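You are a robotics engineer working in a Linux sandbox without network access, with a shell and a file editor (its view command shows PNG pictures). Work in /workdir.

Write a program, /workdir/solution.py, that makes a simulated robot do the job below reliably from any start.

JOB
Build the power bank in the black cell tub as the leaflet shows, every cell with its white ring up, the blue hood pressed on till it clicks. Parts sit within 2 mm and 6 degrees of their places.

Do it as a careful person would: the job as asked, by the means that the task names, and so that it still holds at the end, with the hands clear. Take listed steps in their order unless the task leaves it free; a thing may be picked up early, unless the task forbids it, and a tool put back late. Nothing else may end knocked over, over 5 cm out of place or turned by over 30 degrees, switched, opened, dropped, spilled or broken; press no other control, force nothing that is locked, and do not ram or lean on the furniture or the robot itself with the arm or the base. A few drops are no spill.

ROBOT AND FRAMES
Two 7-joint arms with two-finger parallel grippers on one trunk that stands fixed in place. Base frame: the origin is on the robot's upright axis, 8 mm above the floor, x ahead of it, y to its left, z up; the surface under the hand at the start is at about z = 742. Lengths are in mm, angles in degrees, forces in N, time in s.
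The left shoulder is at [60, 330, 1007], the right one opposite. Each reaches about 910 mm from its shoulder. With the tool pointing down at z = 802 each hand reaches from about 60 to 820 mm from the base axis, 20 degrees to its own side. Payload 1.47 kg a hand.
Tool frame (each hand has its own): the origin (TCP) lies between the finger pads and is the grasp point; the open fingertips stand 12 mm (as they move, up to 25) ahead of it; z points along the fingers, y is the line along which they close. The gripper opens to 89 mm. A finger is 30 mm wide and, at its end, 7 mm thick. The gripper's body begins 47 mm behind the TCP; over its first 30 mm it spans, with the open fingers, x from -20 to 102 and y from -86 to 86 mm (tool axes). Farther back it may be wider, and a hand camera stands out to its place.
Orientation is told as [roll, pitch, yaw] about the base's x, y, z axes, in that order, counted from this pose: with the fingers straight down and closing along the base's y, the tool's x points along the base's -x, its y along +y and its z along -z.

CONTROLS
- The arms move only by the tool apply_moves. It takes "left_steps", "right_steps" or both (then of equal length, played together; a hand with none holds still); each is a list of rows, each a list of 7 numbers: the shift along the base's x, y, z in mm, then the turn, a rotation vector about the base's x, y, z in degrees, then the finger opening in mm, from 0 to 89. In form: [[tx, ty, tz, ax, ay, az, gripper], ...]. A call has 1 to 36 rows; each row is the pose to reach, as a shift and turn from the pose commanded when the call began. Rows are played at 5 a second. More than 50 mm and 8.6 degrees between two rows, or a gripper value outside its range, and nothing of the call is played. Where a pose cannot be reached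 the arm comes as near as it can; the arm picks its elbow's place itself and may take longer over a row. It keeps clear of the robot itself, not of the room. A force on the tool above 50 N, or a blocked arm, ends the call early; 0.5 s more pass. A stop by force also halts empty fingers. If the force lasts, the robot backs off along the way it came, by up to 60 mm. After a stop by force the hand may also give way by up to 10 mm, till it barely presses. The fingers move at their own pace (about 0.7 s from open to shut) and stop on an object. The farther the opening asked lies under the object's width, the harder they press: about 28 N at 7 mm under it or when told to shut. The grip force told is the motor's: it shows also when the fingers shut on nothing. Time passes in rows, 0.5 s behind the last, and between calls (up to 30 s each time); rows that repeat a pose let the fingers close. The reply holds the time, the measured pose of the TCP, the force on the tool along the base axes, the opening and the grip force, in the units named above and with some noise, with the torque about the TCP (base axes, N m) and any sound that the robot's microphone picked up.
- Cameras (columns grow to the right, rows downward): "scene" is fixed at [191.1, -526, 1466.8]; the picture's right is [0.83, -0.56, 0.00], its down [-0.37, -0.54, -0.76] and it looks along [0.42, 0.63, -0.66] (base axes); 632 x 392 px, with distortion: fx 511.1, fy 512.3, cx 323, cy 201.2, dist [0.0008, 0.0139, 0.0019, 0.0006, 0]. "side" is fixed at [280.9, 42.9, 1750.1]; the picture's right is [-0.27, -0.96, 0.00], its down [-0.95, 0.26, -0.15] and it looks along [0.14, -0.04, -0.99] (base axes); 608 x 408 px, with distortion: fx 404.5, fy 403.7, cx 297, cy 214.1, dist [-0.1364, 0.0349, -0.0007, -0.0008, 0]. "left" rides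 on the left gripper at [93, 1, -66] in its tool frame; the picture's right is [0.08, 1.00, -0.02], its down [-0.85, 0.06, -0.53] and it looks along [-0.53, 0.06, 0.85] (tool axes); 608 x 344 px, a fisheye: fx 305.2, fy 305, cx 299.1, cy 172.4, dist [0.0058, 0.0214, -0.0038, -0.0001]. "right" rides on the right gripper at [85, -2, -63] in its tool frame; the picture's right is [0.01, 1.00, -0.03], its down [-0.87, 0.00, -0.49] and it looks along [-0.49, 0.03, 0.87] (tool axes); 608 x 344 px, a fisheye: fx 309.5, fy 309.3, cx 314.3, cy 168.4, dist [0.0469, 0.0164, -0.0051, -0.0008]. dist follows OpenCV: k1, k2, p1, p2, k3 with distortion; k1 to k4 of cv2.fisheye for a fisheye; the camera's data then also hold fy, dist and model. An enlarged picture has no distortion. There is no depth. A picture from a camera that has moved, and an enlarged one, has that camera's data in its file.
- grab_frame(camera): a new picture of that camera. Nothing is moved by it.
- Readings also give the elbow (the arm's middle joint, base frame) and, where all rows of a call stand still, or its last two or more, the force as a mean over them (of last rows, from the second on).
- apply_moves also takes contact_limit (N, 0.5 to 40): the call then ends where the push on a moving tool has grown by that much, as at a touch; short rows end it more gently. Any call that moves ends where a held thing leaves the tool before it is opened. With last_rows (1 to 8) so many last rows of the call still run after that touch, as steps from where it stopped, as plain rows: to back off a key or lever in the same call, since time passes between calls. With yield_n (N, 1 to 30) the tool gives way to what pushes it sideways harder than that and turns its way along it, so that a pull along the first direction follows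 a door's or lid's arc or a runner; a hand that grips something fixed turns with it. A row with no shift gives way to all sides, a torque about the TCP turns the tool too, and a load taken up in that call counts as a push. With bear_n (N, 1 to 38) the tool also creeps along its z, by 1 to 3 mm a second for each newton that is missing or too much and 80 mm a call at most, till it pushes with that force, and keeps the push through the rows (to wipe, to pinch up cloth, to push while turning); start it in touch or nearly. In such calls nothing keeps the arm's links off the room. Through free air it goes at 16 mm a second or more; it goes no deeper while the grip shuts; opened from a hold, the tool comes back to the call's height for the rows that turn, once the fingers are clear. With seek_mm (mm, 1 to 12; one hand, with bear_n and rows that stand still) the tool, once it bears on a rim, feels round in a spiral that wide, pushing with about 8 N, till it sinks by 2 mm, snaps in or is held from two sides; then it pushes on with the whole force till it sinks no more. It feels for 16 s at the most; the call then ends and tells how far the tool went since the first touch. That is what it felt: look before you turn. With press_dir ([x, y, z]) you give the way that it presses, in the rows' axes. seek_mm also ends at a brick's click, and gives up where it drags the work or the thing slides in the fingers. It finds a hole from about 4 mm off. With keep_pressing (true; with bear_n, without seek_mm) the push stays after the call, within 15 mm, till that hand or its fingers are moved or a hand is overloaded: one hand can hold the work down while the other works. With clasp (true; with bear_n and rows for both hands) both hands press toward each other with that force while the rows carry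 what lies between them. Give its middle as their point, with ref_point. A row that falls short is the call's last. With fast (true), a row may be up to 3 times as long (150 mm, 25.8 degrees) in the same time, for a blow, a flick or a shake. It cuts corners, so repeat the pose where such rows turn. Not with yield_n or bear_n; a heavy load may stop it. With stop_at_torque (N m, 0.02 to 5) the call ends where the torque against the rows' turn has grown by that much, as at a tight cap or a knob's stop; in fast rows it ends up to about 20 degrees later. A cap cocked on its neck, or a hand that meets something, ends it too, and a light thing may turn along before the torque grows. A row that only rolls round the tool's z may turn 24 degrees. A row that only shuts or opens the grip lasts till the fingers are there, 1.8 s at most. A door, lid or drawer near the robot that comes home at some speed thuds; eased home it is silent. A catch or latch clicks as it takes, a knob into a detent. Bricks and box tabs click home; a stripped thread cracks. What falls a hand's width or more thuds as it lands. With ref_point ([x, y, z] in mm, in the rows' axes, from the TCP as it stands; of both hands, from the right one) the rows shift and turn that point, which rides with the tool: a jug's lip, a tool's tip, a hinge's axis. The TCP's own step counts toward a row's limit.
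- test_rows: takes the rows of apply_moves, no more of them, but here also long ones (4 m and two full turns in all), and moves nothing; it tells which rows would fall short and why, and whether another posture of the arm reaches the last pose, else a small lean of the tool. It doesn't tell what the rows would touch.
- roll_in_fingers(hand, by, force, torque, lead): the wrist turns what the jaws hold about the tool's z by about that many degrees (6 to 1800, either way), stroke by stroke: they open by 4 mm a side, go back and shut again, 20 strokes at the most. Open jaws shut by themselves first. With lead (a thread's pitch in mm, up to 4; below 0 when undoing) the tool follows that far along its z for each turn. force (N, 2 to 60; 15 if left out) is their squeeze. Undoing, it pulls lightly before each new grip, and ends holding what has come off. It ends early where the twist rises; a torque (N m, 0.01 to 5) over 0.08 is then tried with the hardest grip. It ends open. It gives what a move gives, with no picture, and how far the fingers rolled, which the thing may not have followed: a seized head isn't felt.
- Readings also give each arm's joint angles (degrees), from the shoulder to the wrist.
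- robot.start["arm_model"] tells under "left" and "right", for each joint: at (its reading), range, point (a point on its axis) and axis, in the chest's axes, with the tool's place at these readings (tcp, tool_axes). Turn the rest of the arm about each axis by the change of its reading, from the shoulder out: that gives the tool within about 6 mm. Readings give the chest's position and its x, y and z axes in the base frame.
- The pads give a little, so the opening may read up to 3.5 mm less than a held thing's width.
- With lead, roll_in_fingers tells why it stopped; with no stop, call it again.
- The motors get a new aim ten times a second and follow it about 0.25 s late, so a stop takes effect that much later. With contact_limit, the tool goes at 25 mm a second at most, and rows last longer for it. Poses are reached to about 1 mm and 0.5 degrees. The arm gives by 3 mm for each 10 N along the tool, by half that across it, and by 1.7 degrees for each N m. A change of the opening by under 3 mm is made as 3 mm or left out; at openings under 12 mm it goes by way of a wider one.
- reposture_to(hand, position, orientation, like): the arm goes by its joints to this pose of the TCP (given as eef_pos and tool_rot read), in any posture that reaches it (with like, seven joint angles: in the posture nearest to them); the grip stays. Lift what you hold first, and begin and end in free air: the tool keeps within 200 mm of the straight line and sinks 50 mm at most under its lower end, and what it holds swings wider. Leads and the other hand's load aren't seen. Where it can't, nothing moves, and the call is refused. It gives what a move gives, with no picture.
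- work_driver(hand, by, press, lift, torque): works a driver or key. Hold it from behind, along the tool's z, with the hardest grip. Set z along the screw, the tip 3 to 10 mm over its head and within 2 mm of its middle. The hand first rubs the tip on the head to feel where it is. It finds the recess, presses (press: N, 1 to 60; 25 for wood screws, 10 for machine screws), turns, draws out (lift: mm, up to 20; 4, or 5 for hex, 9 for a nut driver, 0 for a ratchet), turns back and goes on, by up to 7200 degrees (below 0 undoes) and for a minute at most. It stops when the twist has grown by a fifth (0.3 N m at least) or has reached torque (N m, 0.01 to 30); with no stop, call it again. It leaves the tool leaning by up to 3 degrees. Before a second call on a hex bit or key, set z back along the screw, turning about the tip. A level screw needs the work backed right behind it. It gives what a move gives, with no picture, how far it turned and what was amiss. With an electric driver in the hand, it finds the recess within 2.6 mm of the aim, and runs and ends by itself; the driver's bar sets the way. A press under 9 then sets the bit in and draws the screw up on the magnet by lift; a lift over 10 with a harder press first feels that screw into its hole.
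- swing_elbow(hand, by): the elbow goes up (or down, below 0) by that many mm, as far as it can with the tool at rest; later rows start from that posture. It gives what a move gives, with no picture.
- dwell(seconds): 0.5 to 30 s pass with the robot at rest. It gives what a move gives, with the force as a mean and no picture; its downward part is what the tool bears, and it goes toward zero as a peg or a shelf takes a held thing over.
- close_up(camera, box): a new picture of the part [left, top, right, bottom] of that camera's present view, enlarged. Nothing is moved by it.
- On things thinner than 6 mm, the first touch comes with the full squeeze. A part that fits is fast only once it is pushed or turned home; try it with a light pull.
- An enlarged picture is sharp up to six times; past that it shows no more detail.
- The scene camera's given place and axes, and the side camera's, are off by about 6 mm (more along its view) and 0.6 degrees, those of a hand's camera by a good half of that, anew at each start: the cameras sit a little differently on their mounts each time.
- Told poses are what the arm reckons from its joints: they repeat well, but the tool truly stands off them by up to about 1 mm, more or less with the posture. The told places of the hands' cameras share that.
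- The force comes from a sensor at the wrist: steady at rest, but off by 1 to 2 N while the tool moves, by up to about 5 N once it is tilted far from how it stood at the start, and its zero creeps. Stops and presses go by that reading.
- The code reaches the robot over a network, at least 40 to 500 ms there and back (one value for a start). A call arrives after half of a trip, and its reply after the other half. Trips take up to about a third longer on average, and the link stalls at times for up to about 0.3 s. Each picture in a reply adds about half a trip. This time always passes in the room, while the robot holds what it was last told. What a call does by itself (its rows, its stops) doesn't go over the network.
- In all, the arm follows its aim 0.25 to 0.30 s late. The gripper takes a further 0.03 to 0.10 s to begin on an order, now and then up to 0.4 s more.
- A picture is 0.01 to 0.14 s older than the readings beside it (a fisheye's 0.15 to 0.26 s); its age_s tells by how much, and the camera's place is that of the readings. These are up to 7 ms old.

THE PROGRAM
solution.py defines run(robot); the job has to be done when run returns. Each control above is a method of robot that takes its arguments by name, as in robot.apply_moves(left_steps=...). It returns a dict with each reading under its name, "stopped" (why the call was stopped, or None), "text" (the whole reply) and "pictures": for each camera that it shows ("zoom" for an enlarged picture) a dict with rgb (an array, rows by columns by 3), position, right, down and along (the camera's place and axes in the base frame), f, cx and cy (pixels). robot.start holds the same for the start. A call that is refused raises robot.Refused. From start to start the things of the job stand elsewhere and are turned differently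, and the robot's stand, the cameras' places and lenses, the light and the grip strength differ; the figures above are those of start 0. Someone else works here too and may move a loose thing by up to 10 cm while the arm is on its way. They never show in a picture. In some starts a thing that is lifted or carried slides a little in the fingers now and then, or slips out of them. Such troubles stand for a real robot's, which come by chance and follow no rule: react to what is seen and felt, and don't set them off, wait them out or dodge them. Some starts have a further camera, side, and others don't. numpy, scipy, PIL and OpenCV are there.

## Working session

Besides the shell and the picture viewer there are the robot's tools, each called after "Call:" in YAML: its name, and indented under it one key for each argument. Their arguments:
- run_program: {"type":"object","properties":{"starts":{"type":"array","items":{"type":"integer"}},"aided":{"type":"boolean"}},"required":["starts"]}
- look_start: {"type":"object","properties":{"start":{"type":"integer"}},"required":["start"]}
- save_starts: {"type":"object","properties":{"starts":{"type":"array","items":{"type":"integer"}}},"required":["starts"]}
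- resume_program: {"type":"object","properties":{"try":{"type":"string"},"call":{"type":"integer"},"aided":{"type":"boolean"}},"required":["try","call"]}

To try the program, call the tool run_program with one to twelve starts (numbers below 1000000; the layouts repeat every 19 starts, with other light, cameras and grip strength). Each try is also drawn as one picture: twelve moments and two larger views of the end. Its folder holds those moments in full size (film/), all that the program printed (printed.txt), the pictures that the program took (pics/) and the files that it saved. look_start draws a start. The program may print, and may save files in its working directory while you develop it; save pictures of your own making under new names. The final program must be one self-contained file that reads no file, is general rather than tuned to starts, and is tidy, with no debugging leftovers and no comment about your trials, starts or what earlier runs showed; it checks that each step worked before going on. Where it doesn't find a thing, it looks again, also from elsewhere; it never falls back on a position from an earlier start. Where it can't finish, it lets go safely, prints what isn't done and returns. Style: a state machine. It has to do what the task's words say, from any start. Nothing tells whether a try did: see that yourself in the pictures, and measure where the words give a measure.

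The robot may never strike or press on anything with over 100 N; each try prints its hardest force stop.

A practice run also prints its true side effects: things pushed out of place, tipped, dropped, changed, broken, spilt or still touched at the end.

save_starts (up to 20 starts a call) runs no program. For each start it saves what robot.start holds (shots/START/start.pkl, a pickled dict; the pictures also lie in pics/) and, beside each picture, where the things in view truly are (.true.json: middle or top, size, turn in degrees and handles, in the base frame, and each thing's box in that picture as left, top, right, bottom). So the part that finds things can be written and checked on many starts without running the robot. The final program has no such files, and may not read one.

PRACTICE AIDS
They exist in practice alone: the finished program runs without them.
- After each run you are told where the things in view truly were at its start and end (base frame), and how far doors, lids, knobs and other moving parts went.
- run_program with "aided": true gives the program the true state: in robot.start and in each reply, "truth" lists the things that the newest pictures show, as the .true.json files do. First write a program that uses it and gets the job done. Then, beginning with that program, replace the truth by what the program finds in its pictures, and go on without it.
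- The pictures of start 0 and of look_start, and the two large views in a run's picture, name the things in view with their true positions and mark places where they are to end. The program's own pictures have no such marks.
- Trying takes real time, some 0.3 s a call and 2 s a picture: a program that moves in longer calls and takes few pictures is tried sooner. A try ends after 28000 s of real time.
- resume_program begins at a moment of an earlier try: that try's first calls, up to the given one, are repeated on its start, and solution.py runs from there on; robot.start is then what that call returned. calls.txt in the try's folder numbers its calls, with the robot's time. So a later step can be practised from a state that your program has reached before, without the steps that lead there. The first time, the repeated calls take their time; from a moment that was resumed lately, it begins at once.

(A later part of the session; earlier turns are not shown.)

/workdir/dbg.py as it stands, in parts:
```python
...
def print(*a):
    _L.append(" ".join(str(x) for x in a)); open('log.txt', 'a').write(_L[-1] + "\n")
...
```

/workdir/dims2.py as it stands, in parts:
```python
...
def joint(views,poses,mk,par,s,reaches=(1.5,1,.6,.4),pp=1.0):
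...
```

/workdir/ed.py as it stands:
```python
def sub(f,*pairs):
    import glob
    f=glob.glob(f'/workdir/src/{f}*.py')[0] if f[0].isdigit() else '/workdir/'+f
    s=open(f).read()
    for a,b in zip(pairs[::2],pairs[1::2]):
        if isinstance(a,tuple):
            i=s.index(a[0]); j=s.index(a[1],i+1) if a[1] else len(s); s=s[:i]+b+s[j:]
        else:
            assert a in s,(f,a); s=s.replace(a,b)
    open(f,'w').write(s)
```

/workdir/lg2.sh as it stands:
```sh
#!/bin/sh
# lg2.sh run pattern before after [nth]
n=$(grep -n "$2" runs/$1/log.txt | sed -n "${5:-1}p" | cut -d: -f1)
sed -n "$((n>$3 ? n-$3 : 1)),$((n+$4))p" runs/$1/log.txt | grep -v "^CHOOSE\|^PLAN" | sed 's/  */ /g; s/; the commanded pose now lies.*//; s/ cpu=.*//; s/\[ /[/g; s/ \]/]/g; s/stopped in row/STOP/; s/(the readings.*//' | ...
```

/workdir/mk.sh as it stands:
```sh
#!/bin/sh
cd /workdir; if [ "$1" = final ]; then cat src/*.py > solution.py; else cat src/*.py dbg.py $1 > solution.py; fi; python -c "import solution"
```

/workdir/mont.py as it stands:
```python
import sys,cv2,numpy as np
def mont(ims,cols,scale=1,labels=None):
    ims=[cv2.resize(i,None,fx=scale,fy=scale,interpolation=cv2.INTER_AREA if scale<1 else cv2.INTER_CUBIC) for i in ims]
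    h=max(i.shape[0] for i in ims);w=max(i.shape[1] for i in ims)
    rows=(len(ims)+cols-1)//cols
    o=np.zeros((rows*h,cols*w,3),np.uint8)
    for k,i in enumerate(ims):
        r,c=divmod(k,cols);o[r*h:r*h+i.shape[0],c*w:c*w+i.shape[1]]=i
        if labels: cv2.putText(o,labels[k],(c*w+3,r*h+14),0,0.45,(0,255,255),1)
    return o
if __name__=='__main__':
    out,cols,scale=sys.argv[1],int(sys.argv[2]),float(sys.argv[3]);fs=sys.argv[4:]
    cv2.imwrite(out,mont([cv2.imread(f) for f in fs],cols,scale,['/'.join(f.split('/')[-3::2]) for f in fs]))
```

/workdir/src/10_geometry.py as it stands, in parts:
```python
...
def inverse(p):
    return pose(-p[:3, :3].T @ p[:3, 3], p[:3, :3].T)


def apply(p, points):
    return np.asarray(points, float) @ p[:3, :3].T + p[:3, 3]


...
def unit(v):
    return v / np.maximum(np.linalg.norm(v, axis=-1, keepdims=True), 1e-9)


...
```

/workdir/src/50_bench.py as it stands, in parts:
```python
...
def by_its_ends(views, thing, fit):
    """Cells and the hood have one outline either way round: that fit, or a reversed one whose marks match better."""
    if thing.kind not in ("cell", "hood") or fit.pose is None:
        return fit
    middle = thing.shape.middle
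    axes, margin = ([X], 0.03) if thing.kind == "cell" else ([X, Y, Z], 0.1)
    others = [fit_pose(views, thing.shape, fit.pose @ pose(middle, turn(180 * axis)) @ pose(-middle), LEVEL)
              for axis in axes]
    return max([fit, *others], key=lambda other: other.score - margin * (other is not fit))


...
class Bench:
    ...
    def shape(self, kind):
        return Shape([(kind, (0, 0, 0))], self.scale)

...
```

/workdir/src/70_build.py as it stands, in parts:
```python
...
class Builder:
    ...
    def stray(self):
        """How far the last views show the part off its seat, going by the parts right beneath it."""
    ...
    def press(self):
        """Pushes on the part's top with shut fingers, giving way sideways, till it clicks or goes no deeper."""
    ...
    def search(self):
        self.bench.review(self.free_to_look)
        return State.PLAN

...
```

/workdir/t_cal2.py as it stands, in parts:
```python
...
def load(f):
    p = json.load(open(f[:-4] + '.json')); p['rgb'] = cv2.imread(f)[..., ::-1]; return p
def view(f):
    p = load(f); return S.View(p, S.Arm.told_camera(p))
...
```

```bash
cd /workdir && P=runs/038_start100 && python mont.py m118.png 3 0.8 $P/v096.jpg $P/v097.jpg $P/v098.jpg $P/v099.jpg $P/v100.jpg $P/v101.jpg; for r in 038_start102 038_start103 036_start79 037_start42; do echo == $r; W=150 ./lg2.sh $r 'another way round' 7 6; done
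```

```text
== 038_start102
 EXAMINED [484.75 -225.87 776.95] axis [-0.9 -0.44 0.] true-est [0.2 -0.1 0.1] tilt 90
 left w64 final False [463. -236. 792.] lean [13. -27.] yaw 26 strain 0.6 [602. -82. 813.] lean [30. -52.] yaw -150 strain 0.0
APPROACH hood left t=745
 v115 loc 0.58 267 [0.34 -0.17 0.53] [0.02 -0.02 -0.13]
 v116 loc 0.57 266 [-0.32 -0.02 0.] [0.02 -0.04 -0.06]
 joint 0.56 [516.81 -210.47 777.05] axis [-0.9 -0.44 -0.] yaw 115.83
Setback: the hood lies another way round
 left w64 final False [464. -236. 792.] lean [13. -27.] yaw 26 strain 0.6 [602. -82. 813.] lean [30. -52.] yaw -150 strain 0.0
APPROACH hood left t=782
 v117 loc 0.87 269 [-0.48 -0.16 0.65] [0.05 -0.1 0.04]
 v118 loc 0.89 267 [0.14 -0.15 -0.21] [-0. 0. -0.11]
 joint 0.87 [516.5 -210.65 777.52] axis [-0.9 -0.43 -0.] yaw -64.22
== 038_start103
 EXAMINED [555.35 14.66 771.12] axis [-0.5 0.87 -0.] true-est [-0.3 0.3 -0.1] tilt 90
 right w66 final False [543. 36. 786.] lean [-26. -15.] yaw -60 strain 0.0 [540. 151. 807.] lean [60. -0.] yaw -90 strain 0.1
APPROACH hood right t=449
 v98 loc 0.60 273 [-0.09 0.28 -0.06] [0.03 -0.01 -0.12]
 v99 loc 0.58 268 [0.49 -0.81 -0.41] [-0.05 -0.04 -0.2]
 joint 0.56 [572.92 -15.59 771.16] axis [-0.5 0.87 0.] yaw 29.88
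Setback: the hood lies another way round
 right w66 final False [543. 36. 785.] lean [-26. -15.] yaw -60 strain 0.0 [511. 240. 807.] lean [-0. -60.] yaw 180 strain 0.0
APPROACH hood right t=769
 v100 loc 0.87 273 [0.01 -0.41 0.34] [-0. -0.03 -0.07]
 v101 loc 0.82 270 [0.19 0.03 -0.48] [0.08 -0.01 0.05]
 joint 0.80 [573.41 -16.58 770.46] axis [-0.5 0.87 0.] yaw -150.15
== 036_start79
 EXAMINED [624.38 86.81 765.12] axis [0.17 -0.98 -0.] true-est [0.6 0.2 0.9] tilt 90
 right w65 final False [629. 63. 780.] lean [30. 5.] yaw 100 strain 0.1 [557. 82. 802.] lean [-30. -52.] yaw 150 strain 0.1
APPROACH hood right t=559
 v94 loc 0.60 277 [-0.24 0.13 1.17] [-0.02 0.01 0.25]
 v95 loc 0.57 270 [0.04 0.59 -0.29] [0.05 0.04 0.23]
 joint 0.57 [618.11 121.48 766.36] axis [0.18 -0.98 0.] yaw -169.74
Setback: the hood lies another way round
 right w65 final False [629. 63. 781.] lean [30. 5.] yaw 100 strain 0.1 [557. 82. 802.] lean [-30. -52.] yaw 150 strain 0.1
APPROACH hood right t=601
 v96 loc 0.81 278 [-0.05 0.09 0.17] [0.03 0.02 -0.06]
 v97 loc 0.89 270 [0.33 0.25 0.15] [-0.07 0.02 -0.]
 joint 0.81 [618.43 120.57 767.14] axis [0.18 -0.98 0.] yaw 10.23
== 037_start42
 EXAMINED [630.26 -149.77 784.03] axis [-0.01 1. 0.] true-est [-0.3 -0.2 -0.] tilt 90
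 right w70 final False [630. -125. 797.] lean [-30. -0.] yaw -90 strain 0.1 [623. -138. 822.] lean [-52. -30.] yaw 120 strain 0.1
APPROACH hood right t=1396
 v161 loc 0.58 275 [-0.23 -0.04 -0.28] [0.02 -0.02 0.02]
 v162 loc 0.60 270 [-0.11 -0.22 0.08] [-0. -0.04 0.13]
 joint 0.56 [630.21 -187.42 784.14] axis [-0.01 1. 0.] yaw 0.41
Setback: the hood lies another way round
 right w70 final False [630. -124. 798.] lean [-30. -0.] yaw -90 strain 0.1 [562. -42. 822.] lean [52. 30.] yaw -60 strain 0.1
APPROACH hood right t=1417
 v163 loc 0.73 276 [-0.11 -0.96 -0.33] [-0.09 -0.01 -0.09]
 v164 loc 0.88 272 [0.17 -0.13 -0.17] [0.06 -0.07 0.05]
 joint 0.79 [630.21 -188.33 783.73] axis [-0.01 1. -0.] yaw -179.62
```

View /workdir/m118.png

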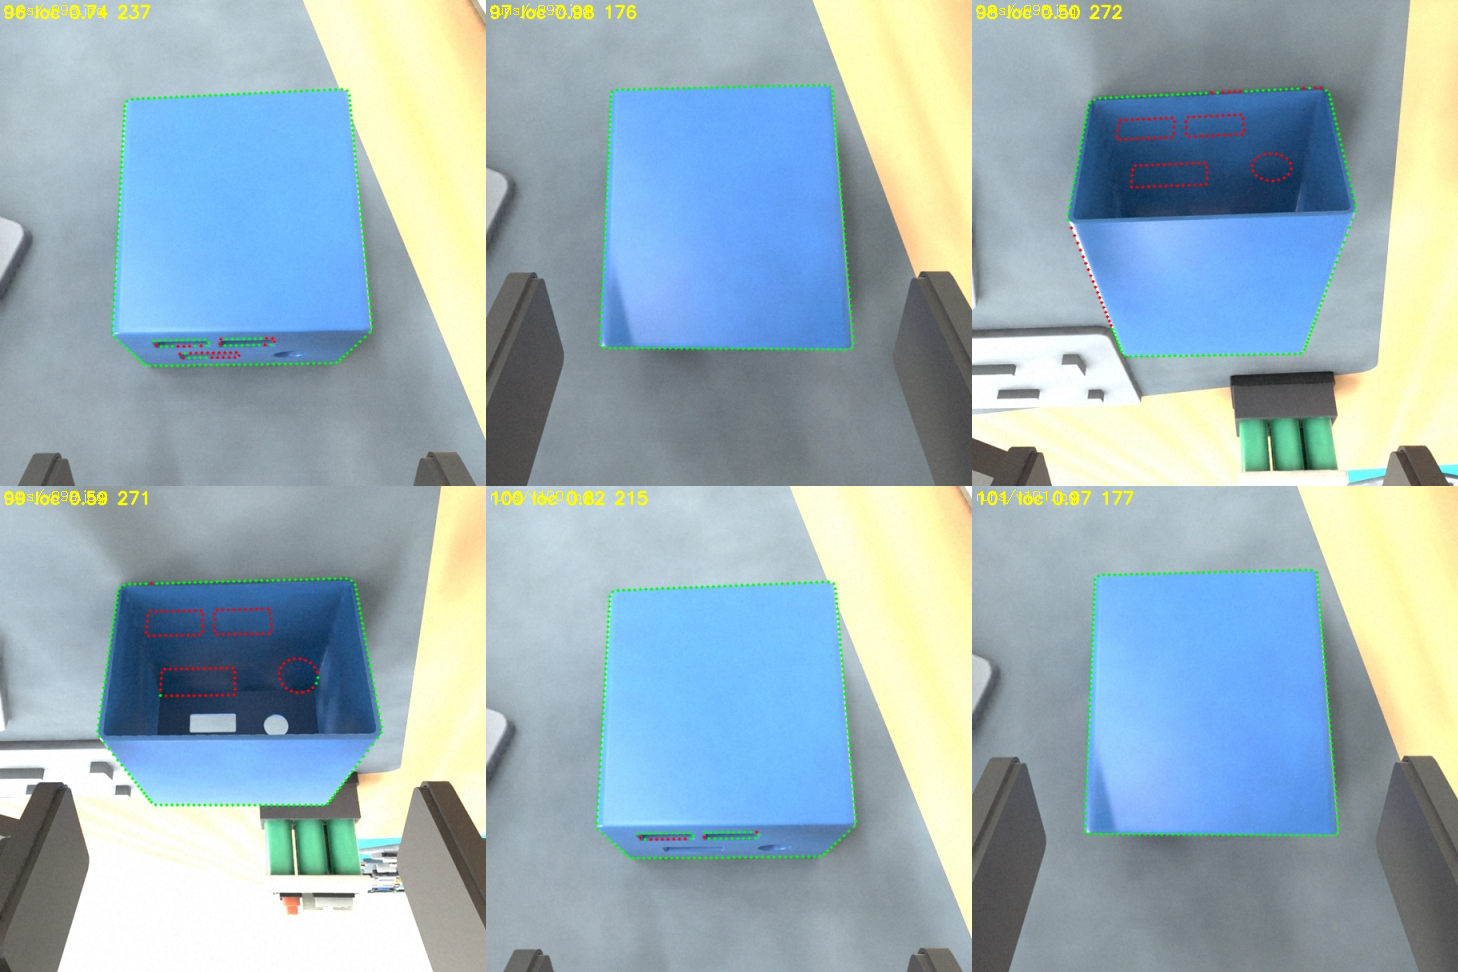

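```bash
cd /workdir && python - <<'EOF'
from ed import sub
sub('50', '''    middle = thing.shape.middle
    axes, margin = ([X], 0.03)''', '''    middle = thing.shape.middle
    from_nearer_end = np.abs(apply(inverse(fit.pose), [view.eye for view in views]) - middle) - thing.shape.half * Z
    if thing.kind == "hood" and unit(from_nearer_end)[:, 2].max() < 0.4:
        return fit
    axes, margin = ([X], 0.03)''')
EOF
./mk.sh; awk 'length>120' src/*.py
cat > t_face.py <<'EOF'
import pickle, numpy as np, solution as S
for r, ns in (('038_start100', (88,89,90,91,94,95,96,97,98,99,100,101,103,104,105,106,110,111)), ('038_start102', (115,116)), ('037_start42', (161,162))):
    for n in ns:
        tag, pic, cam, tool, bl, sh, guess, P = pickle.load(open(f'runs/{r}/v{n:03d}.pkl', 'rb'))
        e = np.abs(S.apply(S.inverse(P), cam[:3, 3]) - sh['middle']) - sh['half'] * S.Z
        print(r, n, tag, round(S.unit(e)[2], 2))
EOF
python t_face.py
```

```text
038_start100 88 exa 0.11
038_start100 89 exa 0.57
038_start100 90 loc 0.23
038_start100 91 loc -0.11
038_start100 94 exa 0.11
038_start100 95 exa 0.58
038_start100 96 loc 0.2
038_start100 97 loc -0.13
038_start100 98 loc 0.64
038_start100 99 loc 0.86
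038_start100 100 loc 0.2
038_start100 101 loc -0.13
038_start100 103 exa 0.93
038_start100 104 exa 0.67
038_start100 105 loc 0.96
038_start100 106 loc 0.7
038_start100 110 loc 0.71
038_start100 111 loc 0.95
038_start102 115 loc 0.63
038_start102 116 loc 0.84
037_start42 161 loc 0.64
037_start42 162 loc 0.83
```

Call:
run_program:
  starts: [118,119,120,121,122,123,124,125,126,127,128,129]
  aided: true

```text
start 118: the program ran to its end; ended at 942 s after 548 calls; force stops 0; side effects: none; picture: runs/042_start118/film.png
truly, at the start (base frame, mm): black cell tub middle [467.0, 130.0, 774.0], turned 158.0 degrees; green round cell middle [625.0, 99.0, 798.0], turned 140.0 degrees; green round cell middle [613.0, 51.0, 798.0], turned -107.0 degrees; green round cell middle [672.0, 87.0, 798.0], turned -163.0 degrees; green round cell middle [660.0, 39.0, 798.0], turned 33.0 degrees; green round cell middle [720.0, 75.0, 798.0], turned -162.0 degrees; green round cell middle [708.0, 27.0, 798.0], turned -32.0 degrees; white contact frame middle [403.0, -127.0, 769.0], turned 92.0 degrees; power board middle [459.0, -148.0, 777.0], turned 85.0 degrees; charge gauge middle [507.0, -118.0, 775.0], turned -91.0 degrees; orange push button middle [506.0, -166.0, 777.0], turned 65.0 degrees; blue hood middle [654.0, -63.0, 784.0], turned 110.0 degrees; grey board rest middle [452.0, -140.0, 765.0], turned -91.0 degrees; grey cell rack middle [666.0, 63.0, 769.0], turned -104.0 degrees
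truly, at the end (base frame, mm): black cell tub middle [468.0, 129.0, 774.0], turned 158.0 degrees; green round cell middle [484.0, 112.0, 795.0], turned -149.0 degrees; green round cell middle [464.0, 120.0, 795.0], turned -30.0 degrees; green round cell middle [445.0, 128.0, 795.0], turned -106.0 degrees; green round cell middle [492.0, 131.0, 795.0], turned 102.0 degrees; green round cell middle [472.0, 139.0, 795.0], turned 82.0 degrees; green round cell middle [453.0, 147.0, 795.0], turned 97.0 degrees; white contact frame middle [469.0, 129.0, 828.0], turned -22.0 degrees; power board middle [469.0, 129.0, 837.0], turned 157.0 degrees; charge gauge middle [482.0, 133.0, 837.0], turned 158.0 degrees; orange push button middle [456.0, 142.0, 839.0], turned 13.0 degrees; blue hood middle [468.0, 129.0, 805.0], turned 158.0 degrees
The power bank is built.

start 119: the program ran to its end; ended at 827 s after 485 calls; force stops 0; side effects: none; picture: runs/042_start119/film.png
truly, at the start (base frame, mm): black cell tub middle [564.0, -116.0, 759.0], turned 177.0 degrees; green round cell middle [341.0, 152.0, 783.0], turned 160.0 degrees; green round cell middle [316.0, 110.0, 783.0], turned 158.0 degrees; green round cell middle [383.0, 128.0, 783.0], turned 67.0 degrees; green round cell middle [359.0, 86.0, 783.0], turned -126.0 degrees; green round cell middle [426.0, 104.0, 783.0], turned -162.0 degrees; green round cell middle [401.0, 61.0, 783.0], turned 138.0 degrees; white contact frame middle [315.0, -35.0, 754.0], turned 96.0 degrees; power board middle [382.0, -58.0, 762.0], turned -96.0 degrees; charge gauge middle [439.0, -38.0, 761.0], turned -96.0 degrees; orange push button middle [433.0, -91.0, 763.0], turned 62.0 degrees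; blue hood middle [593.0, 59.0, 768.0], turned -8.0 degrees; grey cell rack middle [371.0, 107.0, 754.0], turned -120.0 degrees; grey board rest middle [376.0, -57.0, 750.0], turned -96.0 degrees; leaflet middle [780.0, 77.0, 882.0], turned -81.0 degrees
truly, at the end (base frame, mm): black cell tub middle [566.0, -114.0, 759.0], turned 180.0 degrees; green round cell middle [546.0, -103.0, 780.0], turned -169.0 degrees; green round cell middle [567.0, -103.0, 780.0], turned -167.0 degrees; green round cell middle [587.0, -103.0, 780.0], turned -167.0 degrees; green round cell middle [546.0, -124.0, 780.0], turned -103.0 degrees; green round cell middle [566.0, -124.0, 780.0], turned -39.0 degrees; green round cell middle [587.0, -124.0, 780.0], turned 169.0 degrees; white contact frame middle [567.0, -114.0, 812.0], turned 180.0 degrees; power board middle [567.0, -113.0, 821.0], turned 180.0 degrees; charge gauge middle [577.0, -105.0, 821.0], turned -1.0 degrees; orange push button middle [551.0, -106.0, 823.0], turned -58.0 degrees; blue hood middle [566.0, -114.0, 790.0], turned 180.0 degrees
The power bank is built.

start 120: the program ran to its end; ended at 890 s after 518 calls; force stops 0; side effects: none; picture: runs/042_start120/film.png
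truly, at the start (base frame, mm): black cell tub middle [386.0, -47.0, 756.0], turned 22.0 degrees; green round cell middle [489.0, 51.0, 778.0], turned 169.0 degrees; green round cell middle [471.0, 9.0, 779.0], turned -57.0 degrees; green round cell middle [531.0, 33.0, 778.0], turned -90.0 degrees; green round cell middle [513.0, -9.0, 778.0], turned 143.0 degrees; green round cell middle [573.0, 15.0, 778.0], turned -49.0 degrees; green round cell middle [555.0, -27.0, 778.0], turned -17.0 degrees; white contact frame middle [496.0, -159.0, 752.0], turned 106.0 degrees; power board middle [552.0, -153.0, 760.0], turned 101.0 degrees; charge gauge middle [599.0, -125.0, 759.0], turned -84.0 degrees; orange push button middle [603.0, -173.0, 761.0], turned -102.0 degrees; blue hood middle [625.0, 117.0, 765.0], turned 126.0 degrees; grey board rest middle [547.0, -154.0, 748.0], turned -84.0 degrees; grey cell rack middle [522.0, 12.0, 751.0], turned -113.0 degrees
truly, at the end (base frame, mm): black cell tub middle [386.0, -47.0, 756.0], turned 21.0 degrees; green round cell middle [400.0, -31.0, 776.0], turned 121.0 degrees; green round cell middle [364.0, -45.0, 776.0], turned -103.0 degrees; green round cell middle [371.0, -62.0, 776.0], turned -124.0 degrees; green round cell middle [383.0, -38.0, 776.0], turned 98.0 degrees; green round cell middle [408.0, -49.0, 776.0], turned -78.0 degrees; green round cell middle [390.0, -56.0, 776.0], turned 12.0 degrees; white contact frame middle [386.0, -46.0, 806.0], turned 21.0 degrees; power board middle [386.0, -46.0, 814.0], turned 21.0 degrees; charge gauge middle [380.0, -57.0, 814.0], turned 21.0 degrees; orange push button middle [403.0, -47.0, 816.0], turned -17.0 degrees; blue hood middle [386.0, -47.0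, 785.0], turned 21.0 degrees
Setback: the hood lies another way round
The power bank is built.

start 121: the program ran to its end; ended at 785 s after 529 calls; force stops 0; side effects: none; picture: runs/042_start121/film.png
truly, at the start (base frame, mm): black cell tub middle [369.0, 118.0, 769.0], turned 128.0 degrees; green round cell middle [495.0, 140.0, 791.0], turned 87.0 degrees; green round cell middle [472.0, 101.0, 791.0], turned -77.0 degrees; green round cell middle [534.0, 117.0, 791.0], turned 45.0 degrees; green round cell middle [511.0, 78.0, 791.0], turned -150.0 degrees; green round cell middle [572.0, 94.0, 791.0], turned 173.0 degrees; green round cell middle [549.0, 55.0, 791.0], turned 168.0 degrees; white contact frame middle [407.0, -93.0, 764.0], turned -76.0 degrees; power board middle [471.0, -101.0, 772.0], turned -97.0 degrees; charge gauge middle [528.0, -84.0, 770.0], turned -97.0 degrees; orange push button middle [523.0, -132.0, 773.0], turned -130.0 degrees; blue hood middle [485.0, -226.0, 777.0], turned -64.0 degrees; grey board rest middle [464.0, -100.0, 761.0], turned -97.0 degrees; grey cell rack middle [522.0, 98.0, 764.0], turned -121.0 degrees; leaflet middle [784.0, 1.0, 889.0], turned -94.0 degrees
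truly, at the end (base frame, mm): black cell tub middle [369.0, 118.0, 769.0], turned 127.0 degrees; green round cell middle [362.0, 112.0, 788.0], turned 160.0 degrees; green round cell middle [373.0, 96.0, 788.0], turned -110.0 degrees; green round cell middle [388.0, 108.0, 788.0], turned 113.0 degrees; green round cell middle [350.0, 127.0, 788.0], turned -145.0 degrees; green round cell middle [365.0, 139.0, 788.0], turned -176.0 degrees; green round cell middle [376.0, 123.0, 788.0], turned 139.0 degrees; white contact frame middle [369.0, 117.0, 818.0], turned -53.0 degrees; power board middle [369.0, 117.0, 826.0], turned 127.0 degrees; charge gauge middle [381.0, 114.0, 826.0], turned -53.0 degrees; orange push button middle [365.0, 133.0, 828.0], turned -124.0 degrees; blue hood middle [369.0, 118.0, 797.0], turned 127.0 degrees
Setback: the hood slipped out of the fingers
The power bank is built.

start 122: the program ran to its end; ended at 864 s after 508 calls; force stops 0; side effects: none; picture: runs/042_start122/film.png
truly, at the start (base frame, mm): black cell tub middle [387.0, 32.0, 762.0], turned -152.0 degrees; green round cell middle [319.0, 196.0, 784.0], turned 127.0 degrees; green round cell middle [327.0, 150.0, 784.0], turned 153.0 degrees; green round cell middle [365.0, 203.0, 784.0], turned 124.0 degrees; green round cell middle [372.0, 158.0, 784.0], turned -38.0 degrees; green round cell middle [410.0, 211.0, 784.0], turned 123.0 degrees; green round cell middle [417.0, 166.0, 784.0], turned -163.0 degrees; white contact frame middle [387.0, -133.0, 758.0], turned 140.0 degrees; power board middle [438.0, -96.0, 766.0], turned 167.0 degrees; charge gauge middle [448.0, -53.0, 765.0], turned -44.0 degrees; orange push button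 middle [485.0, -88.0, 767.0], turned 141.0 degrees; blue hood middle [504.0, 56.0, 771.0], turned -73.0 degrees; grey board rest middle [426.0, -111.0, 754.0], turned -44.0 degrees; grey cell rack middle [368.0, 181.0, 757.0], turned -80.0 degrees; leaflet middle [762.0, 53.0, 874.0], turned -96.0 degrees
truly, at the end (base frame, mm): black cell tub middle [386.0, 31.0, 762.0], turned -153.0 degrees; green round cell middle [391.0, 23.0, 781.0], turned -6.0 degrees; green round cell middle [382.0, 40.0, 781.0], turned -7.0 degrees; green round cell middle [373.0, 14.0, 781.0], turned 61.0 degrees; green round cell middle [364.0, 31.0, 781.0], turned 173.0 degrees; green round cell middle [408.0, 32.0, 781.0], turned -10.0 degrees; green round cell middle [399.0, 49.0, 781.0], turned 37.0 degrees; white contact frame middle [387.0, 31.0, 812.0], turned -153.0 degrees; power board middle [386.0, 32.0, 820.0], turned 27.0 degrees; charge gauge middle [382.0, 20.0, 820.0], turned 27.0 degrees; orange push button middle [403.0, 33.0, 822.0], turned 130.0 degrees; blue hood middle [386.0, 31.0, 791.0], turned 27.0 degrees; grey parts rest middle [567.0, -528.0, 754.0], turned -91.0 degrees
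The power bank is built.

start 123: the program ran to its end; ended at 799 s after 483 calls; force stops 0; side effects: none; picture: runs/042_start123/film.png
truly, at the start (base frame, mm): black cell tub middle [333.0, -244.0, 768.0], turned -135.0 degrees; green round cell middle [522.0, 32.0, 791.0], turned 163.0 degrees; green round cell middle [535.0, -11.0, 791.0], turned 63.0 degrees; green round cell middle [565.0, 46.0, 791.0], turned 173.0 degrees; green round cell middle [579.0, 3.0, 791.0], turned -139.0 degrees; green round cell middle [608.0, 60.0, 791.0], turned 18.0 degrees; green round cell middle [622.0, 17.0, 791.0], turned 172.0 degrees; white contact frame middle [452.0, -236.0, 765.0], turned -90.0 degrees; power board middle [504.0, -261.0, 774.0], turned -100.0 degrees; charge gauge middle [556.0, -247.0, 772.0], turned -100.0 degrees; orange push button middle [548.0, -295.0, 774.0], turned 47.0 degrees; blue hood middle [514.0, -101.0, 777.0], turned -139.0 degrees; grey board rest middle [499.0, -260.0, 761.0], turned -100.0 degrees; grey cell rack middle [572.0, 24.0, 764.0], turned -72.0 degrees; leaflet middle [784.0, -122.0, 884.0], turned -94.0 degrees
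truly, at the end (base frame, mm): black cell tub middle [337.0, -245.0, 768.0], turned -134.0 degrees; green round cell middle [331.0, -238.0, 788.0], turned 127.0 degrees; green round cell middle [317.0, -252.0, 788.0], turned 57.0 degrees; green round cell middle [331.0, -265.0, 788.0], turned 122.0 degrees; green round cell middle [344.0, -224.0, 788.0], turned -143.0 degrees; green round cell middle [358.0, -237.0, 788.0], turned 10.0 degrees; green round cell middle [344.0, -252.0, 788.0], turned -147.0 degrees; white contact frame middle [338.0, -245.0, 818.0], turned -134.0 degrees; power board middle [338.0, -245.0, 826.0], turned 46.0 degrees; charge gauge middle [337.0, -257.0, 826.0], turned -134.0 degrees; orange push button middle [353.0, -238.0, 828.0], turned -178.0 degrees; blue hood middle [337.0, -245.0, 797.0], turned 46.0 degrees
The power bank is built.

start 124: the program ran to its end; ended at 813 s after 551 calls; force stops 0; side effects: none; picture: runs/042_start124/film.png
truly, at the start (base frame, mm): black cell tub middle [317.0, -236.0, 763.0], turned -29.0 degrees; green round cell middle [429.0, 87.0, 786.0], turned -90.0 degrees; green round cell middle [441.0, 42.0, 786.0], turned 76.0 degrees; green round cell middle [474.0, 98.0, 786.0], turned -56.0 degrees; green round cell middle [485.0, 54.0, 786.0], turned 171.0 degrees; green round cell middle [518.0, 110.0, 786.0], turned 122.0 degrees; green round cell middle [530.0, 66.0, 786.0], turned -154.0 degrees; white contact frame middle [307.0, -110.0, 760.0], turned 93.0 degrees; power board middle [372.0, -79.0, 768.0], turned 108.0 degrees; charge gauge middle [418.0, -40.0, 766.0], turned -72.0 degrees; orange push button middle [432.0, -86.0, 769.0], turned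 -46.0 degrees; blue hood middle [329.0, 91.0, 772.0], turned -36.0 degrees; corroded keypad board middle [715.0, -480.0, 764.0], turned -44.0 degrees; grey parts rest middle [674.0, -523.0, 755.0], turned -44.0 degrees; grey cell rack middle [480.0, 76.0, 759.0], turned -75.0 degrees; grey board rest middle [366.0, -81.0, 756.0], turned -72.0 degrees
truly, at the end (base frame, mm): black cell tub middle [319.0, -238.0, 763.0], turned -29.0 degrees; green round cell middle [297.0, -237.0, 783.0], turned -26.0 degrees; green round cell middle [331.0, -256.0, 783.0], turned 108.0 degrees; green round cell middle [323.0, -230.0, 783.0], turned 4.0 degrees; green round cell middle [314.0, -246.0, 783.0], turned -150.0 degrees; green round cell middle [306.0, -220.0, 783.0], turned -153.0 degrees; green round cell middle [340.0, -239.0, 783.0], turned -37.0 degrees; white contact frame middle [319.0, -238.0, 814.0], turned -29.0 degrees; power board middle [319.0, -238.0, 822.0], turned 151.0 degrees; charge gauge middle [331.0, -236.0, 822.0], turned 151.0 degrees; orange push button middle [309.0, -225.0, 824.0], turned -106.0 degrees; blue hood middle [319.0, -238.0, 792.0], turned 151.0 degrees
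Setback: the hood isn't where it was
The power bank is built.

start 125: the program ran to its end; ended at 831 s after 471 calls; force stops 0; side effects: none; picture: runs/042_start125/film.png
truly, at the start (base frame, mm): black cell tub middle [555.0, -168.0, 773.0], turned 167.0 degrees; green round cell middle [340.0, 142.0, 795.0], turned 2.0 degrees; green round cell middle [331.0, 98.0, 795.0], turned 40.0 degrees; green round cell middle [367.0, 115.0, 795.0], turned -39.0 degrees; green round cell middle [375.0, 88.0, 795.0], turned -37.0 degrees; green round cell middle [428.0, 123.0, 795.0], turned -171.0 degrees; green round cell middle [419.0, 78.0, 795.0], turned -75.0 degrees; white contact frame middle [386.0, -41.0, 769.0], turned 54.0 degrees; power board middle [448.0, -51.0, 776.0], turned -113.0 degrees; charge gauge middle [505.0, -47.0, 775.0], turned -113.0 degrees; orange push button middle [484.0, -96.0, 777.0], turned 119.0 degrees; blue hood middle [618.0, -38.0, 781.0], turned 179.0 degrees; grey cell rack middle [379.0, 110.0, 768.0], turned -102.0 degrees; grey board rest middle [442.0, -49.0, 765.0], turned -113.0 degrees; leaflet middle [810.0, -20.0, 892.0], turned -83.0 degrees
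truly, at the end (base frame, mm): black cell tub middle [556.0, -168.0, 772.0], turned 165.0 degrees; green round cell middle [540.0, -154.0, 792.0], turned 21.0 degrees; green round cell middle [559.0, -159.0, 792.0], turned 21.0 degrees; green round cell middle [577.0, -164.0, 792.0], turned 44.0 degrees; green round cell middle [554.0, -177.0, 792.0], turned -49.0 degrees; green round cell middle [535.0, -172.0, 792.0], turned -123.0 degrees; green round cell middle [572.0, -182.0, 792.0], turned -57.0 degrees; white contact frame middle [556.0, -168.0, 822.0], turned 165.0 degrees; power board middle [557.0, -168.0, 830.0], turned 165.0 degrees; charge gauge middle [568.0, -163.0, 830.0], turned -15.0 degrees; orange push button middle [544.0, -158.0, 832.0], turned -9.0 degrees; blue hood middle [556.0, -168.0, 801.0], turned 165.0 degrees
Setback: the hood lies another way round
The power bank is built.

start 126: the program ran to its end; ended at 907 s after 565 calls; force stops 0; side effects: none; picture: runs/042_start126/film.png
truly, at the start (base frame, mm): black cell tub middle [533.0, 137.0, 757.0], turned -150.0 degrees; green round cell middle [359.0, 47.0, 779.0], turned 25.0 degrees; green round cell middle [380.0, 8.0, 779.0], turned -9.0 degrees; green round cell middle [398.0, 68.0, 779.0], turned 168.0 degrees; green round cell middle [419.0, 29.0, 779.0], turned 108.0 degrees; green round cell middle [436.0, 90.0, 779.0], turned 32.0 degrees; green round cell middle [458.0, 51.0, 779.0], turned -44.0 degrees; white contact frame middle [357.0, -101.0, 754.0], turned 74.0 degrees; power board middle [415.0, -127.0, 763.0], turned -113.0 degrees; charge gauge middle [469.0, -124.0, 761.0], turned -113.0 degrees; orange push button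 middle [450.0, -169.0, 763.0], turned -102.0 degrees; blue hood middle [663.0, 176.0, 766.0], turned 41.0 degrees; grey cell rack middle [408.0, 49.0, 753.0], turned -61.0 degrees; grey board rest middle [409.0, -125.0, 750.0], turned -113.0 degrees
truly, at the end (base frame, mm): black cell tub middle [535.0, 139.0, 757.0], turned -148.0 degrees; green round cell middle [540.0, 131.0, 776.0], turned 16.0 degrees; green round cell middle [556.0, 141.0, 776.0], turned 3.0 degrees; green round cell middle [546.0, 157.0, 776.0], turned 125.0 degrees; green round cell middle [524.0, 120.0, 776.0], turned 20.0 degrees; green round cell middle [514.0, 136.0, 776.0], turned -3.0 degrees; green round cell middle [530.0, 147.0, 776.0], turned -137.0 degrees; white contact frame middle [535.0, 139.0, 806.0], turned 32.0 degrees; power board middle [535.0, 139.0, 814.0], turned 32.0 degrees; charge gauge middle [531.0, 127.0, 814.0], turned -149.0 degrees; orange push button middle [551.0, 141.0, 816.0], turned -132.0 degrees; blue hood middle [535.0, 139.0, 785.0], turned 32.0 degrees
Setback: the hood isn't where it was
The power bank is built.

start 127: the program ran to its end; ended at 730 s after 485 calls; force stops 0; side effects: none; picture: runs/042_start127/film.png
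truly, at the start (base frame, mm): black cell tub middle [375.0, 46.0, 774.0], turned 134.0 degrees; green round cell middle [458.0, 243.0, 796.0], turned -86.0 degrees; green round cell middle [455.0, 199.0, 796.0], turned 27.0 degrees; green round cell middle [503.0, 240.0, 796.0], turned 13.0 degrees; green round cell middle [499.0, 195.0, 796.0], turned 128.0 degrees; green round cell middle [548.0, 237.0, 796.0], turned 178.0 degrees; green round cell middle [544.0, 192.0, 796.0], turned 167.0 degrees; white contact frame middle [323.0, -160.0, 770.0], turned 122.0 degrees; power board middle [374.0, -110.0, 779.0], turned 73.0 degrees; charge gauge middle [398.0, -64.0, 777.0], turned -56.0 degrees; orange push button middle [426.0, -105.0, 779.0], turned -8.0 degrees; blue hood middle [287.0, 155.0, 782.0], turned 71.0 degrees; grey board rest middle [361.0, -117.0, 767.0], turned -56.0 degrees; leaflet middle [747.0, 74.0, 900.0], turned -97.0 degrees; grey cell rack middle [501.0, 218.0, 769.0], turned -94.0 degrees
truly, at the end (base frame, mm): black cell tub middle [377.0, 48.0, 774.0], turned 133.0 degrees; green round cell middle [357.0, 55.0, 793.0], turned -32.0 degrees; green round cell middle [383.0, 27.0, 793.0], turned -15.0 degrees; green round cell middle [383.0, 54.0, 793.0], turned 54.0 degrees; green round cell middle [370.0, 41.0, 793.0], turned 165.0 degrees; green round cell middle [371.0, 68.0, 793.0], turned -142.0 degrees; green round cell middle [397.0, 40.0, 793.0], turned -58.0 degrees; white contact frame middle [378.0, 48.0, 823.0], turned -47.0 degrees; power board middle [378.0, 48.0, 831.0], turned 133.0 degrees; charge gauge middle [390.0, 46.0, 831.0], turned -47.0 degrees; orange push button middle [372.0, 63.0, 833.0], turned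 -86.0 degrees; blue hood middle [377.0, 48.0, 802.0], turned 133.0 degrees
The power bank is built.

start 128: the program ran to its end; ended at 925 s after 498 calls; force stops 0; side effects: none; picture: runs/042_start128/film.png
truly, at the start (base frame, mm): black cell tub middle [484.0, -5.0, 774.0], turned 17.0 degrees; green round cell middle [346.0, 128.0, 797.0], turned -152.0 degrees; green round cell middle [342.0, 81.0, 797.0], turned 153.0 degrees; green round cell middle [392.0, 125.0, 797.0], turned -157.0 degrees; green round cell middle [389.0, 78.0, 797.0], turned 119.0 degrees; green round cell middle [439.0, 121.0, 797.0], turned 161.0 degrees; green round cell middle [415.0, 60.0, 797.0], turned 1.0 degrees; white contact frame middle [411.0, -246.0, 770.0], turned -59.0 degrees; power board middle [458.0, -208.0, 778.0], turned 128.0 degrees; charge gauge middle [481.0, -155.0, 776.0], turned -43.0 degrees; orange push button middle [518.0, -190.0, 778.0], turned 15.0 degrees; blue hood middle [325.0, -39.0, 783.0], turned -18.0 degrees; grey cell rack middle [391.0, 101.0, 769.0], turned -94.0 degrees; grey board rest middle [459.0, -214.0, 766.0], turned -43.0 degrees; leaflet middle [739.0, -139.0, 889.0], turned -81.0 degrees
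truly, at the end (base frame, mm): black cell tub middle [486.0, -7.0, 774.0], turned 18.0 degrees; green round cell middle [508.0, -11.0, 794.0], turned 74.0 degrees; green round cell middle [489.0, -17.0, 794.0], turned -13.0 degrees; green round cell middle [469.0, -23.0, 794.0], turned 131.0 degrees; green round cell middle [482.0, 2.0, 794.0], turned -38.0 degrees; green round cell middle [501.0, 8.0, 794.0], turned 97.0 degrees; green round cell middle [463.0, -4.0, 794.0], turned -39.0 degrees; white contact frame middle [485.0, -7.0, 825.0], turned 18.0 degrees; power board middle [486.0, -7.0, 833.0], turned 18.0 degrees; charge gauge middle [479.0, -18.0, 833.0], turned 18.0 degrees; orange push button middle [503.0, -9.0, 835.0], turned 95.0 degrees; blue hood middle [486.0, -7.0, 803.0], turned 18.0 degrees
Setback: the hood lies another way round
The power bank is built.

start 129: the program ran to its end; ended at 786 s after 507 calls; force stops 0; side effects: none; picture: runs/042_start129/film.png
truly, at the start (base frame, mm): black cell tub middle [401.0, 38.0, 773.0], turned 87.0 degrees; green round cell middle [493.0, 114.0, 796.0], turned 78.0 degrees; green round cell middle [493.0, 67.0, 796.0], turned 146.0 degrees; green round cell middle [540.0, 114.0, 796.0], turned 115.0 degrees; green round cell middle [539.0, 67.0, 796.0], turned 25.0 degrees; green round cell middle [586.0, 114.0, 796.0], turned 121.0 degrees; green round cell middle [586.0, 67.0, 796.0], turned -85.0 degrees; white contact frame middle [504.0, -74.0, 770.0], turned 109.0 degrees; power board middle [567.0, -70.0, 778.0], turned 110.0 degrees; charge gauge middle [606.0, -28.0, 776.0], turned -70.0 degrees; orange push button middle [625.0, -78.0, 779.0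], turned -12.0 degrees; blue hood middle [506.0, -228.0, 782.0], turned -109.0 degrees; grey board rest middle [561.0, -72.0, 766.0], turned -70.0 degrees; grey cell rack middle [539.0, 91.0, 769.0], turned -90.0 degrees
truly, at the end (base frame, mm): black cell tub middle [403.0, 39.0, 773.0], turned 87.0 degrees; green round cell middle [392.0, 40.0, 793.0], turned 76.0 degrees; green round cell middle [392.0, 20.0, 793.0], turned 145.0 degrees; green round cell middle [412.0, 19.0, 793.0], turned 115.0 degrees; green round cell middle [394.0, 59.0, 793.0], turned 25.0 degrees; green round cell middle [413.0, 59.0, 793.0], turned 138.0 degrees; green round cell middle [413.0, 39.0, 793.0], turned -172.0 degrees; white contact frame middle [403.0, 40.0, 824.0], turned 87.0 degrees; power board middle [403.0, 39.0, 833.0], turned 87.0 degrees; charge gauge middle [411.0, 29.0, 833.0], turned -93.0 degrees; orange push button middle [411.0, 55.0, 835.0], turned 137.0 degrees; blue hood middle [403.0, 39.0, 803.0], turned 87.0 degrees
The power bank is built.
```

```bash
cd /workdir && cp -r src old/src_042 && cat > margins.py <<'EOF'
import sys, glob, re, collections, numpy as np
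rec = collections.defaultdict(list); joint = collections.defaultdict(list); probes = collections.defaultdict(list); stray = collections.defaultdict(list); press = []
for pat in sys.argv[1:]:
    for f in sorted(glob.glob(f'runs/{pat}_start*/log.txt')):
        r = f.split('/')[1]; L = open(f).read().splitlines(); st = kind = ''; best = {}; n = collections.Counter(); k = 0
        for i, l in enumerate(L):
            m = re.match(r'([A-Z_]+) (\w*) (left|right)? ?t=', l)
            if m:
                if st == 'PRESS' and kind == 'hood': press.append((max(F), snapF, r))
                st, kind = m[1], m[2]; F = [0]; snapF = None
                if st == 'ALIGN': k = 0
                if st == 'INSERT': k += 1
                if st == 'CHECK': probes[kind].append((k, r))
            m = re.match(r'\s+v\d+ recL? (\w+)\[.*\] ([\d.]+) (\d+)', l)
            if m and st == 'SURVEY': best[m[1]] = max(best.get(m[1], 0), float(m[2])); n[m[1]] += 1
            m = re.match(r'\s+joint ([\d.]+)', l)
            if m: joint[st, kind].append((float(m[1]), r))
            m = re.match(r'\s+STRAY ([\d.]+)', l)
            if m: stray[kind].append((float(m[1]), r))
            m = re.search(r' F \[(.*?)\]', l)
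            if m and st == 'PRESS':
                if 'snap' in l and snapF is None: snapF = max(F)
                F.append(float(m[1].split()[2]))
        for kk in best: rec[kk].append((best[kk], n[kk], r))
for k, v in rec.items(): print('survey', k, len(v), sorted(v)[:3], 'most looks', max(x[1:] for x in v))
for k, v in joint.items(): print(*k, len(v), 'median %.2f' % np.median([x[0] for x in v]), sorted(v)[:3])
for k, v in probes.items(): print('probes', k, sorted(collections.Counter(x[0] for x in v).items()), max(v))
for k, v in stray.items(): print('stray', k, sorted(v)[-3:])
print('press', sorted(press, key=lambda p: -(p[1] or 99))[:6])
EOF
python margins.py 037 038 041 042
```

```text
survey hood 36 [(0.71, 2, '042_start118'), (0.71, 3, '041_start118'), (0.79, 1, '038_start101')] most looks (5, '042_start126')
survey tub 36 [(0.61, 5, '042_start122'), (0.62, 5, '042_start129'), (0.67, 5, '042_start127')] most looks (41, '037_start52')
survey frame 36 [(0.59, 5, '037_start52'), (0.66, 3, '037_start42'), (0.69, 10, '037_start94')] most looks (10, '037_start94')
survey board 36 [(0.88, 1, '038_start96'), (0.89, 1, '041_start116'), (0.89, 1, '042_start123')] most looks (6, '042_start124')
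survey button 36 [(0.94, 1, '037_start47'), (0.94, 1, '038_start106'), (0.96, 1, '037_start66')] most looks (1, '042_start129')
survey gauge 36 [(0.85, 1, '038_start96'), (0.9, 1, '037_start47'), (0.93, 1, '042_start120')] most looks (11, '037_start94')
APPROACH cell 212 median 0.79 [(0.7, '038_start100'), (0.7, '042_start123'), (0.71, '037_start66')]
ALIGN cell 180 median 0.74 [(0.52, '038_start104'), (0.55, '038_start104'), (0.6, '037_start47')]
CHECK cell 180 median 0.85 [(0.58, '038_start99'), (0.65, '038_start100'), (0.66, '037_start66')]
APPROACH frame 31 median 0.90 [(0.79, '042_start122'), (0.8, '038_start106'), (0.81, '038_start105')]
ALIGN frame 30 median 0.71 [(0.6, '037_start42'), (0.63, '038_start103'), (0.63, '038_start98')]
CHECK frame 30 median 0.91 [(0.76, '037_start42'), (0.8, '037_start66'), (0.81, '042_start118')]
APPROACH board 30 median 0.92 [(0.85, '038_start102'), (0.85, '038_start98'), (0.87, '037_start41')]
ALIGN board 30 median 0.96 [(0.86, '042_start122'), (0.9, '038_start103'), (0.91, '038_start100')]
CHECK board 30 median 0.82 [(0.7, '038_start106'), (0.75, '042_start128'), (0.76, '042_start120')]
APPROACH gauge 30 median 0.98 [(0.95, '037_start94'), (0.96, '037_start42'), (0.96, '038_start105')]
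ALIGN gauge 30 median 0.81 [(0.68, '038_start98'), (0.7, '038_start102'), (0.71, '038_start106')]
CHECK gauge 30 median 1.00 [(0.93, '042_start118'), (0.93, '042_start120'), (0.94, '037_start42')]
APPROACH button 30 median 1.00 [(0.97, '037_start66'), (0.97, '038_start97'), (0.97, '042_start129')]
ALIGN button 30 median 0.85 [(0.72, '038_start100'), (0.73, '042_start121'), (0.77, '038_start98')]
CHECK button 30 median 0.98 [(0.9, '038_start103'), (0.92, '042_start121'), (0.93, '037_start42')]
APPROACH hood 83 median 0.84 [(0.54, '038_start100'), (0.56, '037_start42'), (0.56, '038_start102')]
ALIGN hood 30 median 0.81 [(0.65, '038_start100'), (0.68, '042_start126'), (0.72, '042_start128')]
CHECK hood 30 median 0.86 [(0.73, '042_start126'), (0.78, '038_start99'), (0.81, '038_start106')]
probes cell [(1, 170), (2, 8), (3, 2)] (3, '042_start127')
probes frame [(1, 30)] (1, '042_start129')
probes board [(1, 30)] (1, '042_start129')
probes gauge [(1, 28), (2, 2)] (2, '042_start123')
probes button [(1, 30)] (1, '042_start129')
probes hood [(1, 9), (2, 14), (3, 5), (4, 1), (5, 1)] (5, '037_start41')
stray frame [(1.37, '042_start124'), (1.59, '038_start105'), (1.84, '038_start98')]
stray board [(0.48, '038_start101'), (0.5, '038_start99'), (0.69, '042_start126')]
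stray gauge [(0.5, '038_start100'), (0.51, '042_start119'), (0.53, '042_start128')]
stray button [(0.61, '038_start95'), (0.61, '038_start98'), (0.99, '042_start121')]
press [(28.2, 28.2, '037_start42'), (26.6, 24.9, '038_start99'), (26.3, 23.5, '042_start121'), (27.3, 22.7, '042_start123'), (23.6, 22.3, '037_start47'), (26.5, 22.2, '037_start66')]
```

```bash
cd /workdir && ./mk.sh final && awk 'length>120' solution.py | wc -l && grep -n "open(\|pickle\|truth\|imwrite" solution.py; python -m pyflakes solution.py 2>/dev/null; md5sum solution.py; wc -l solution.py
```

```text
0
a878ba235b6dda65fd69075508093299  solution.py
1907 solution.py
```

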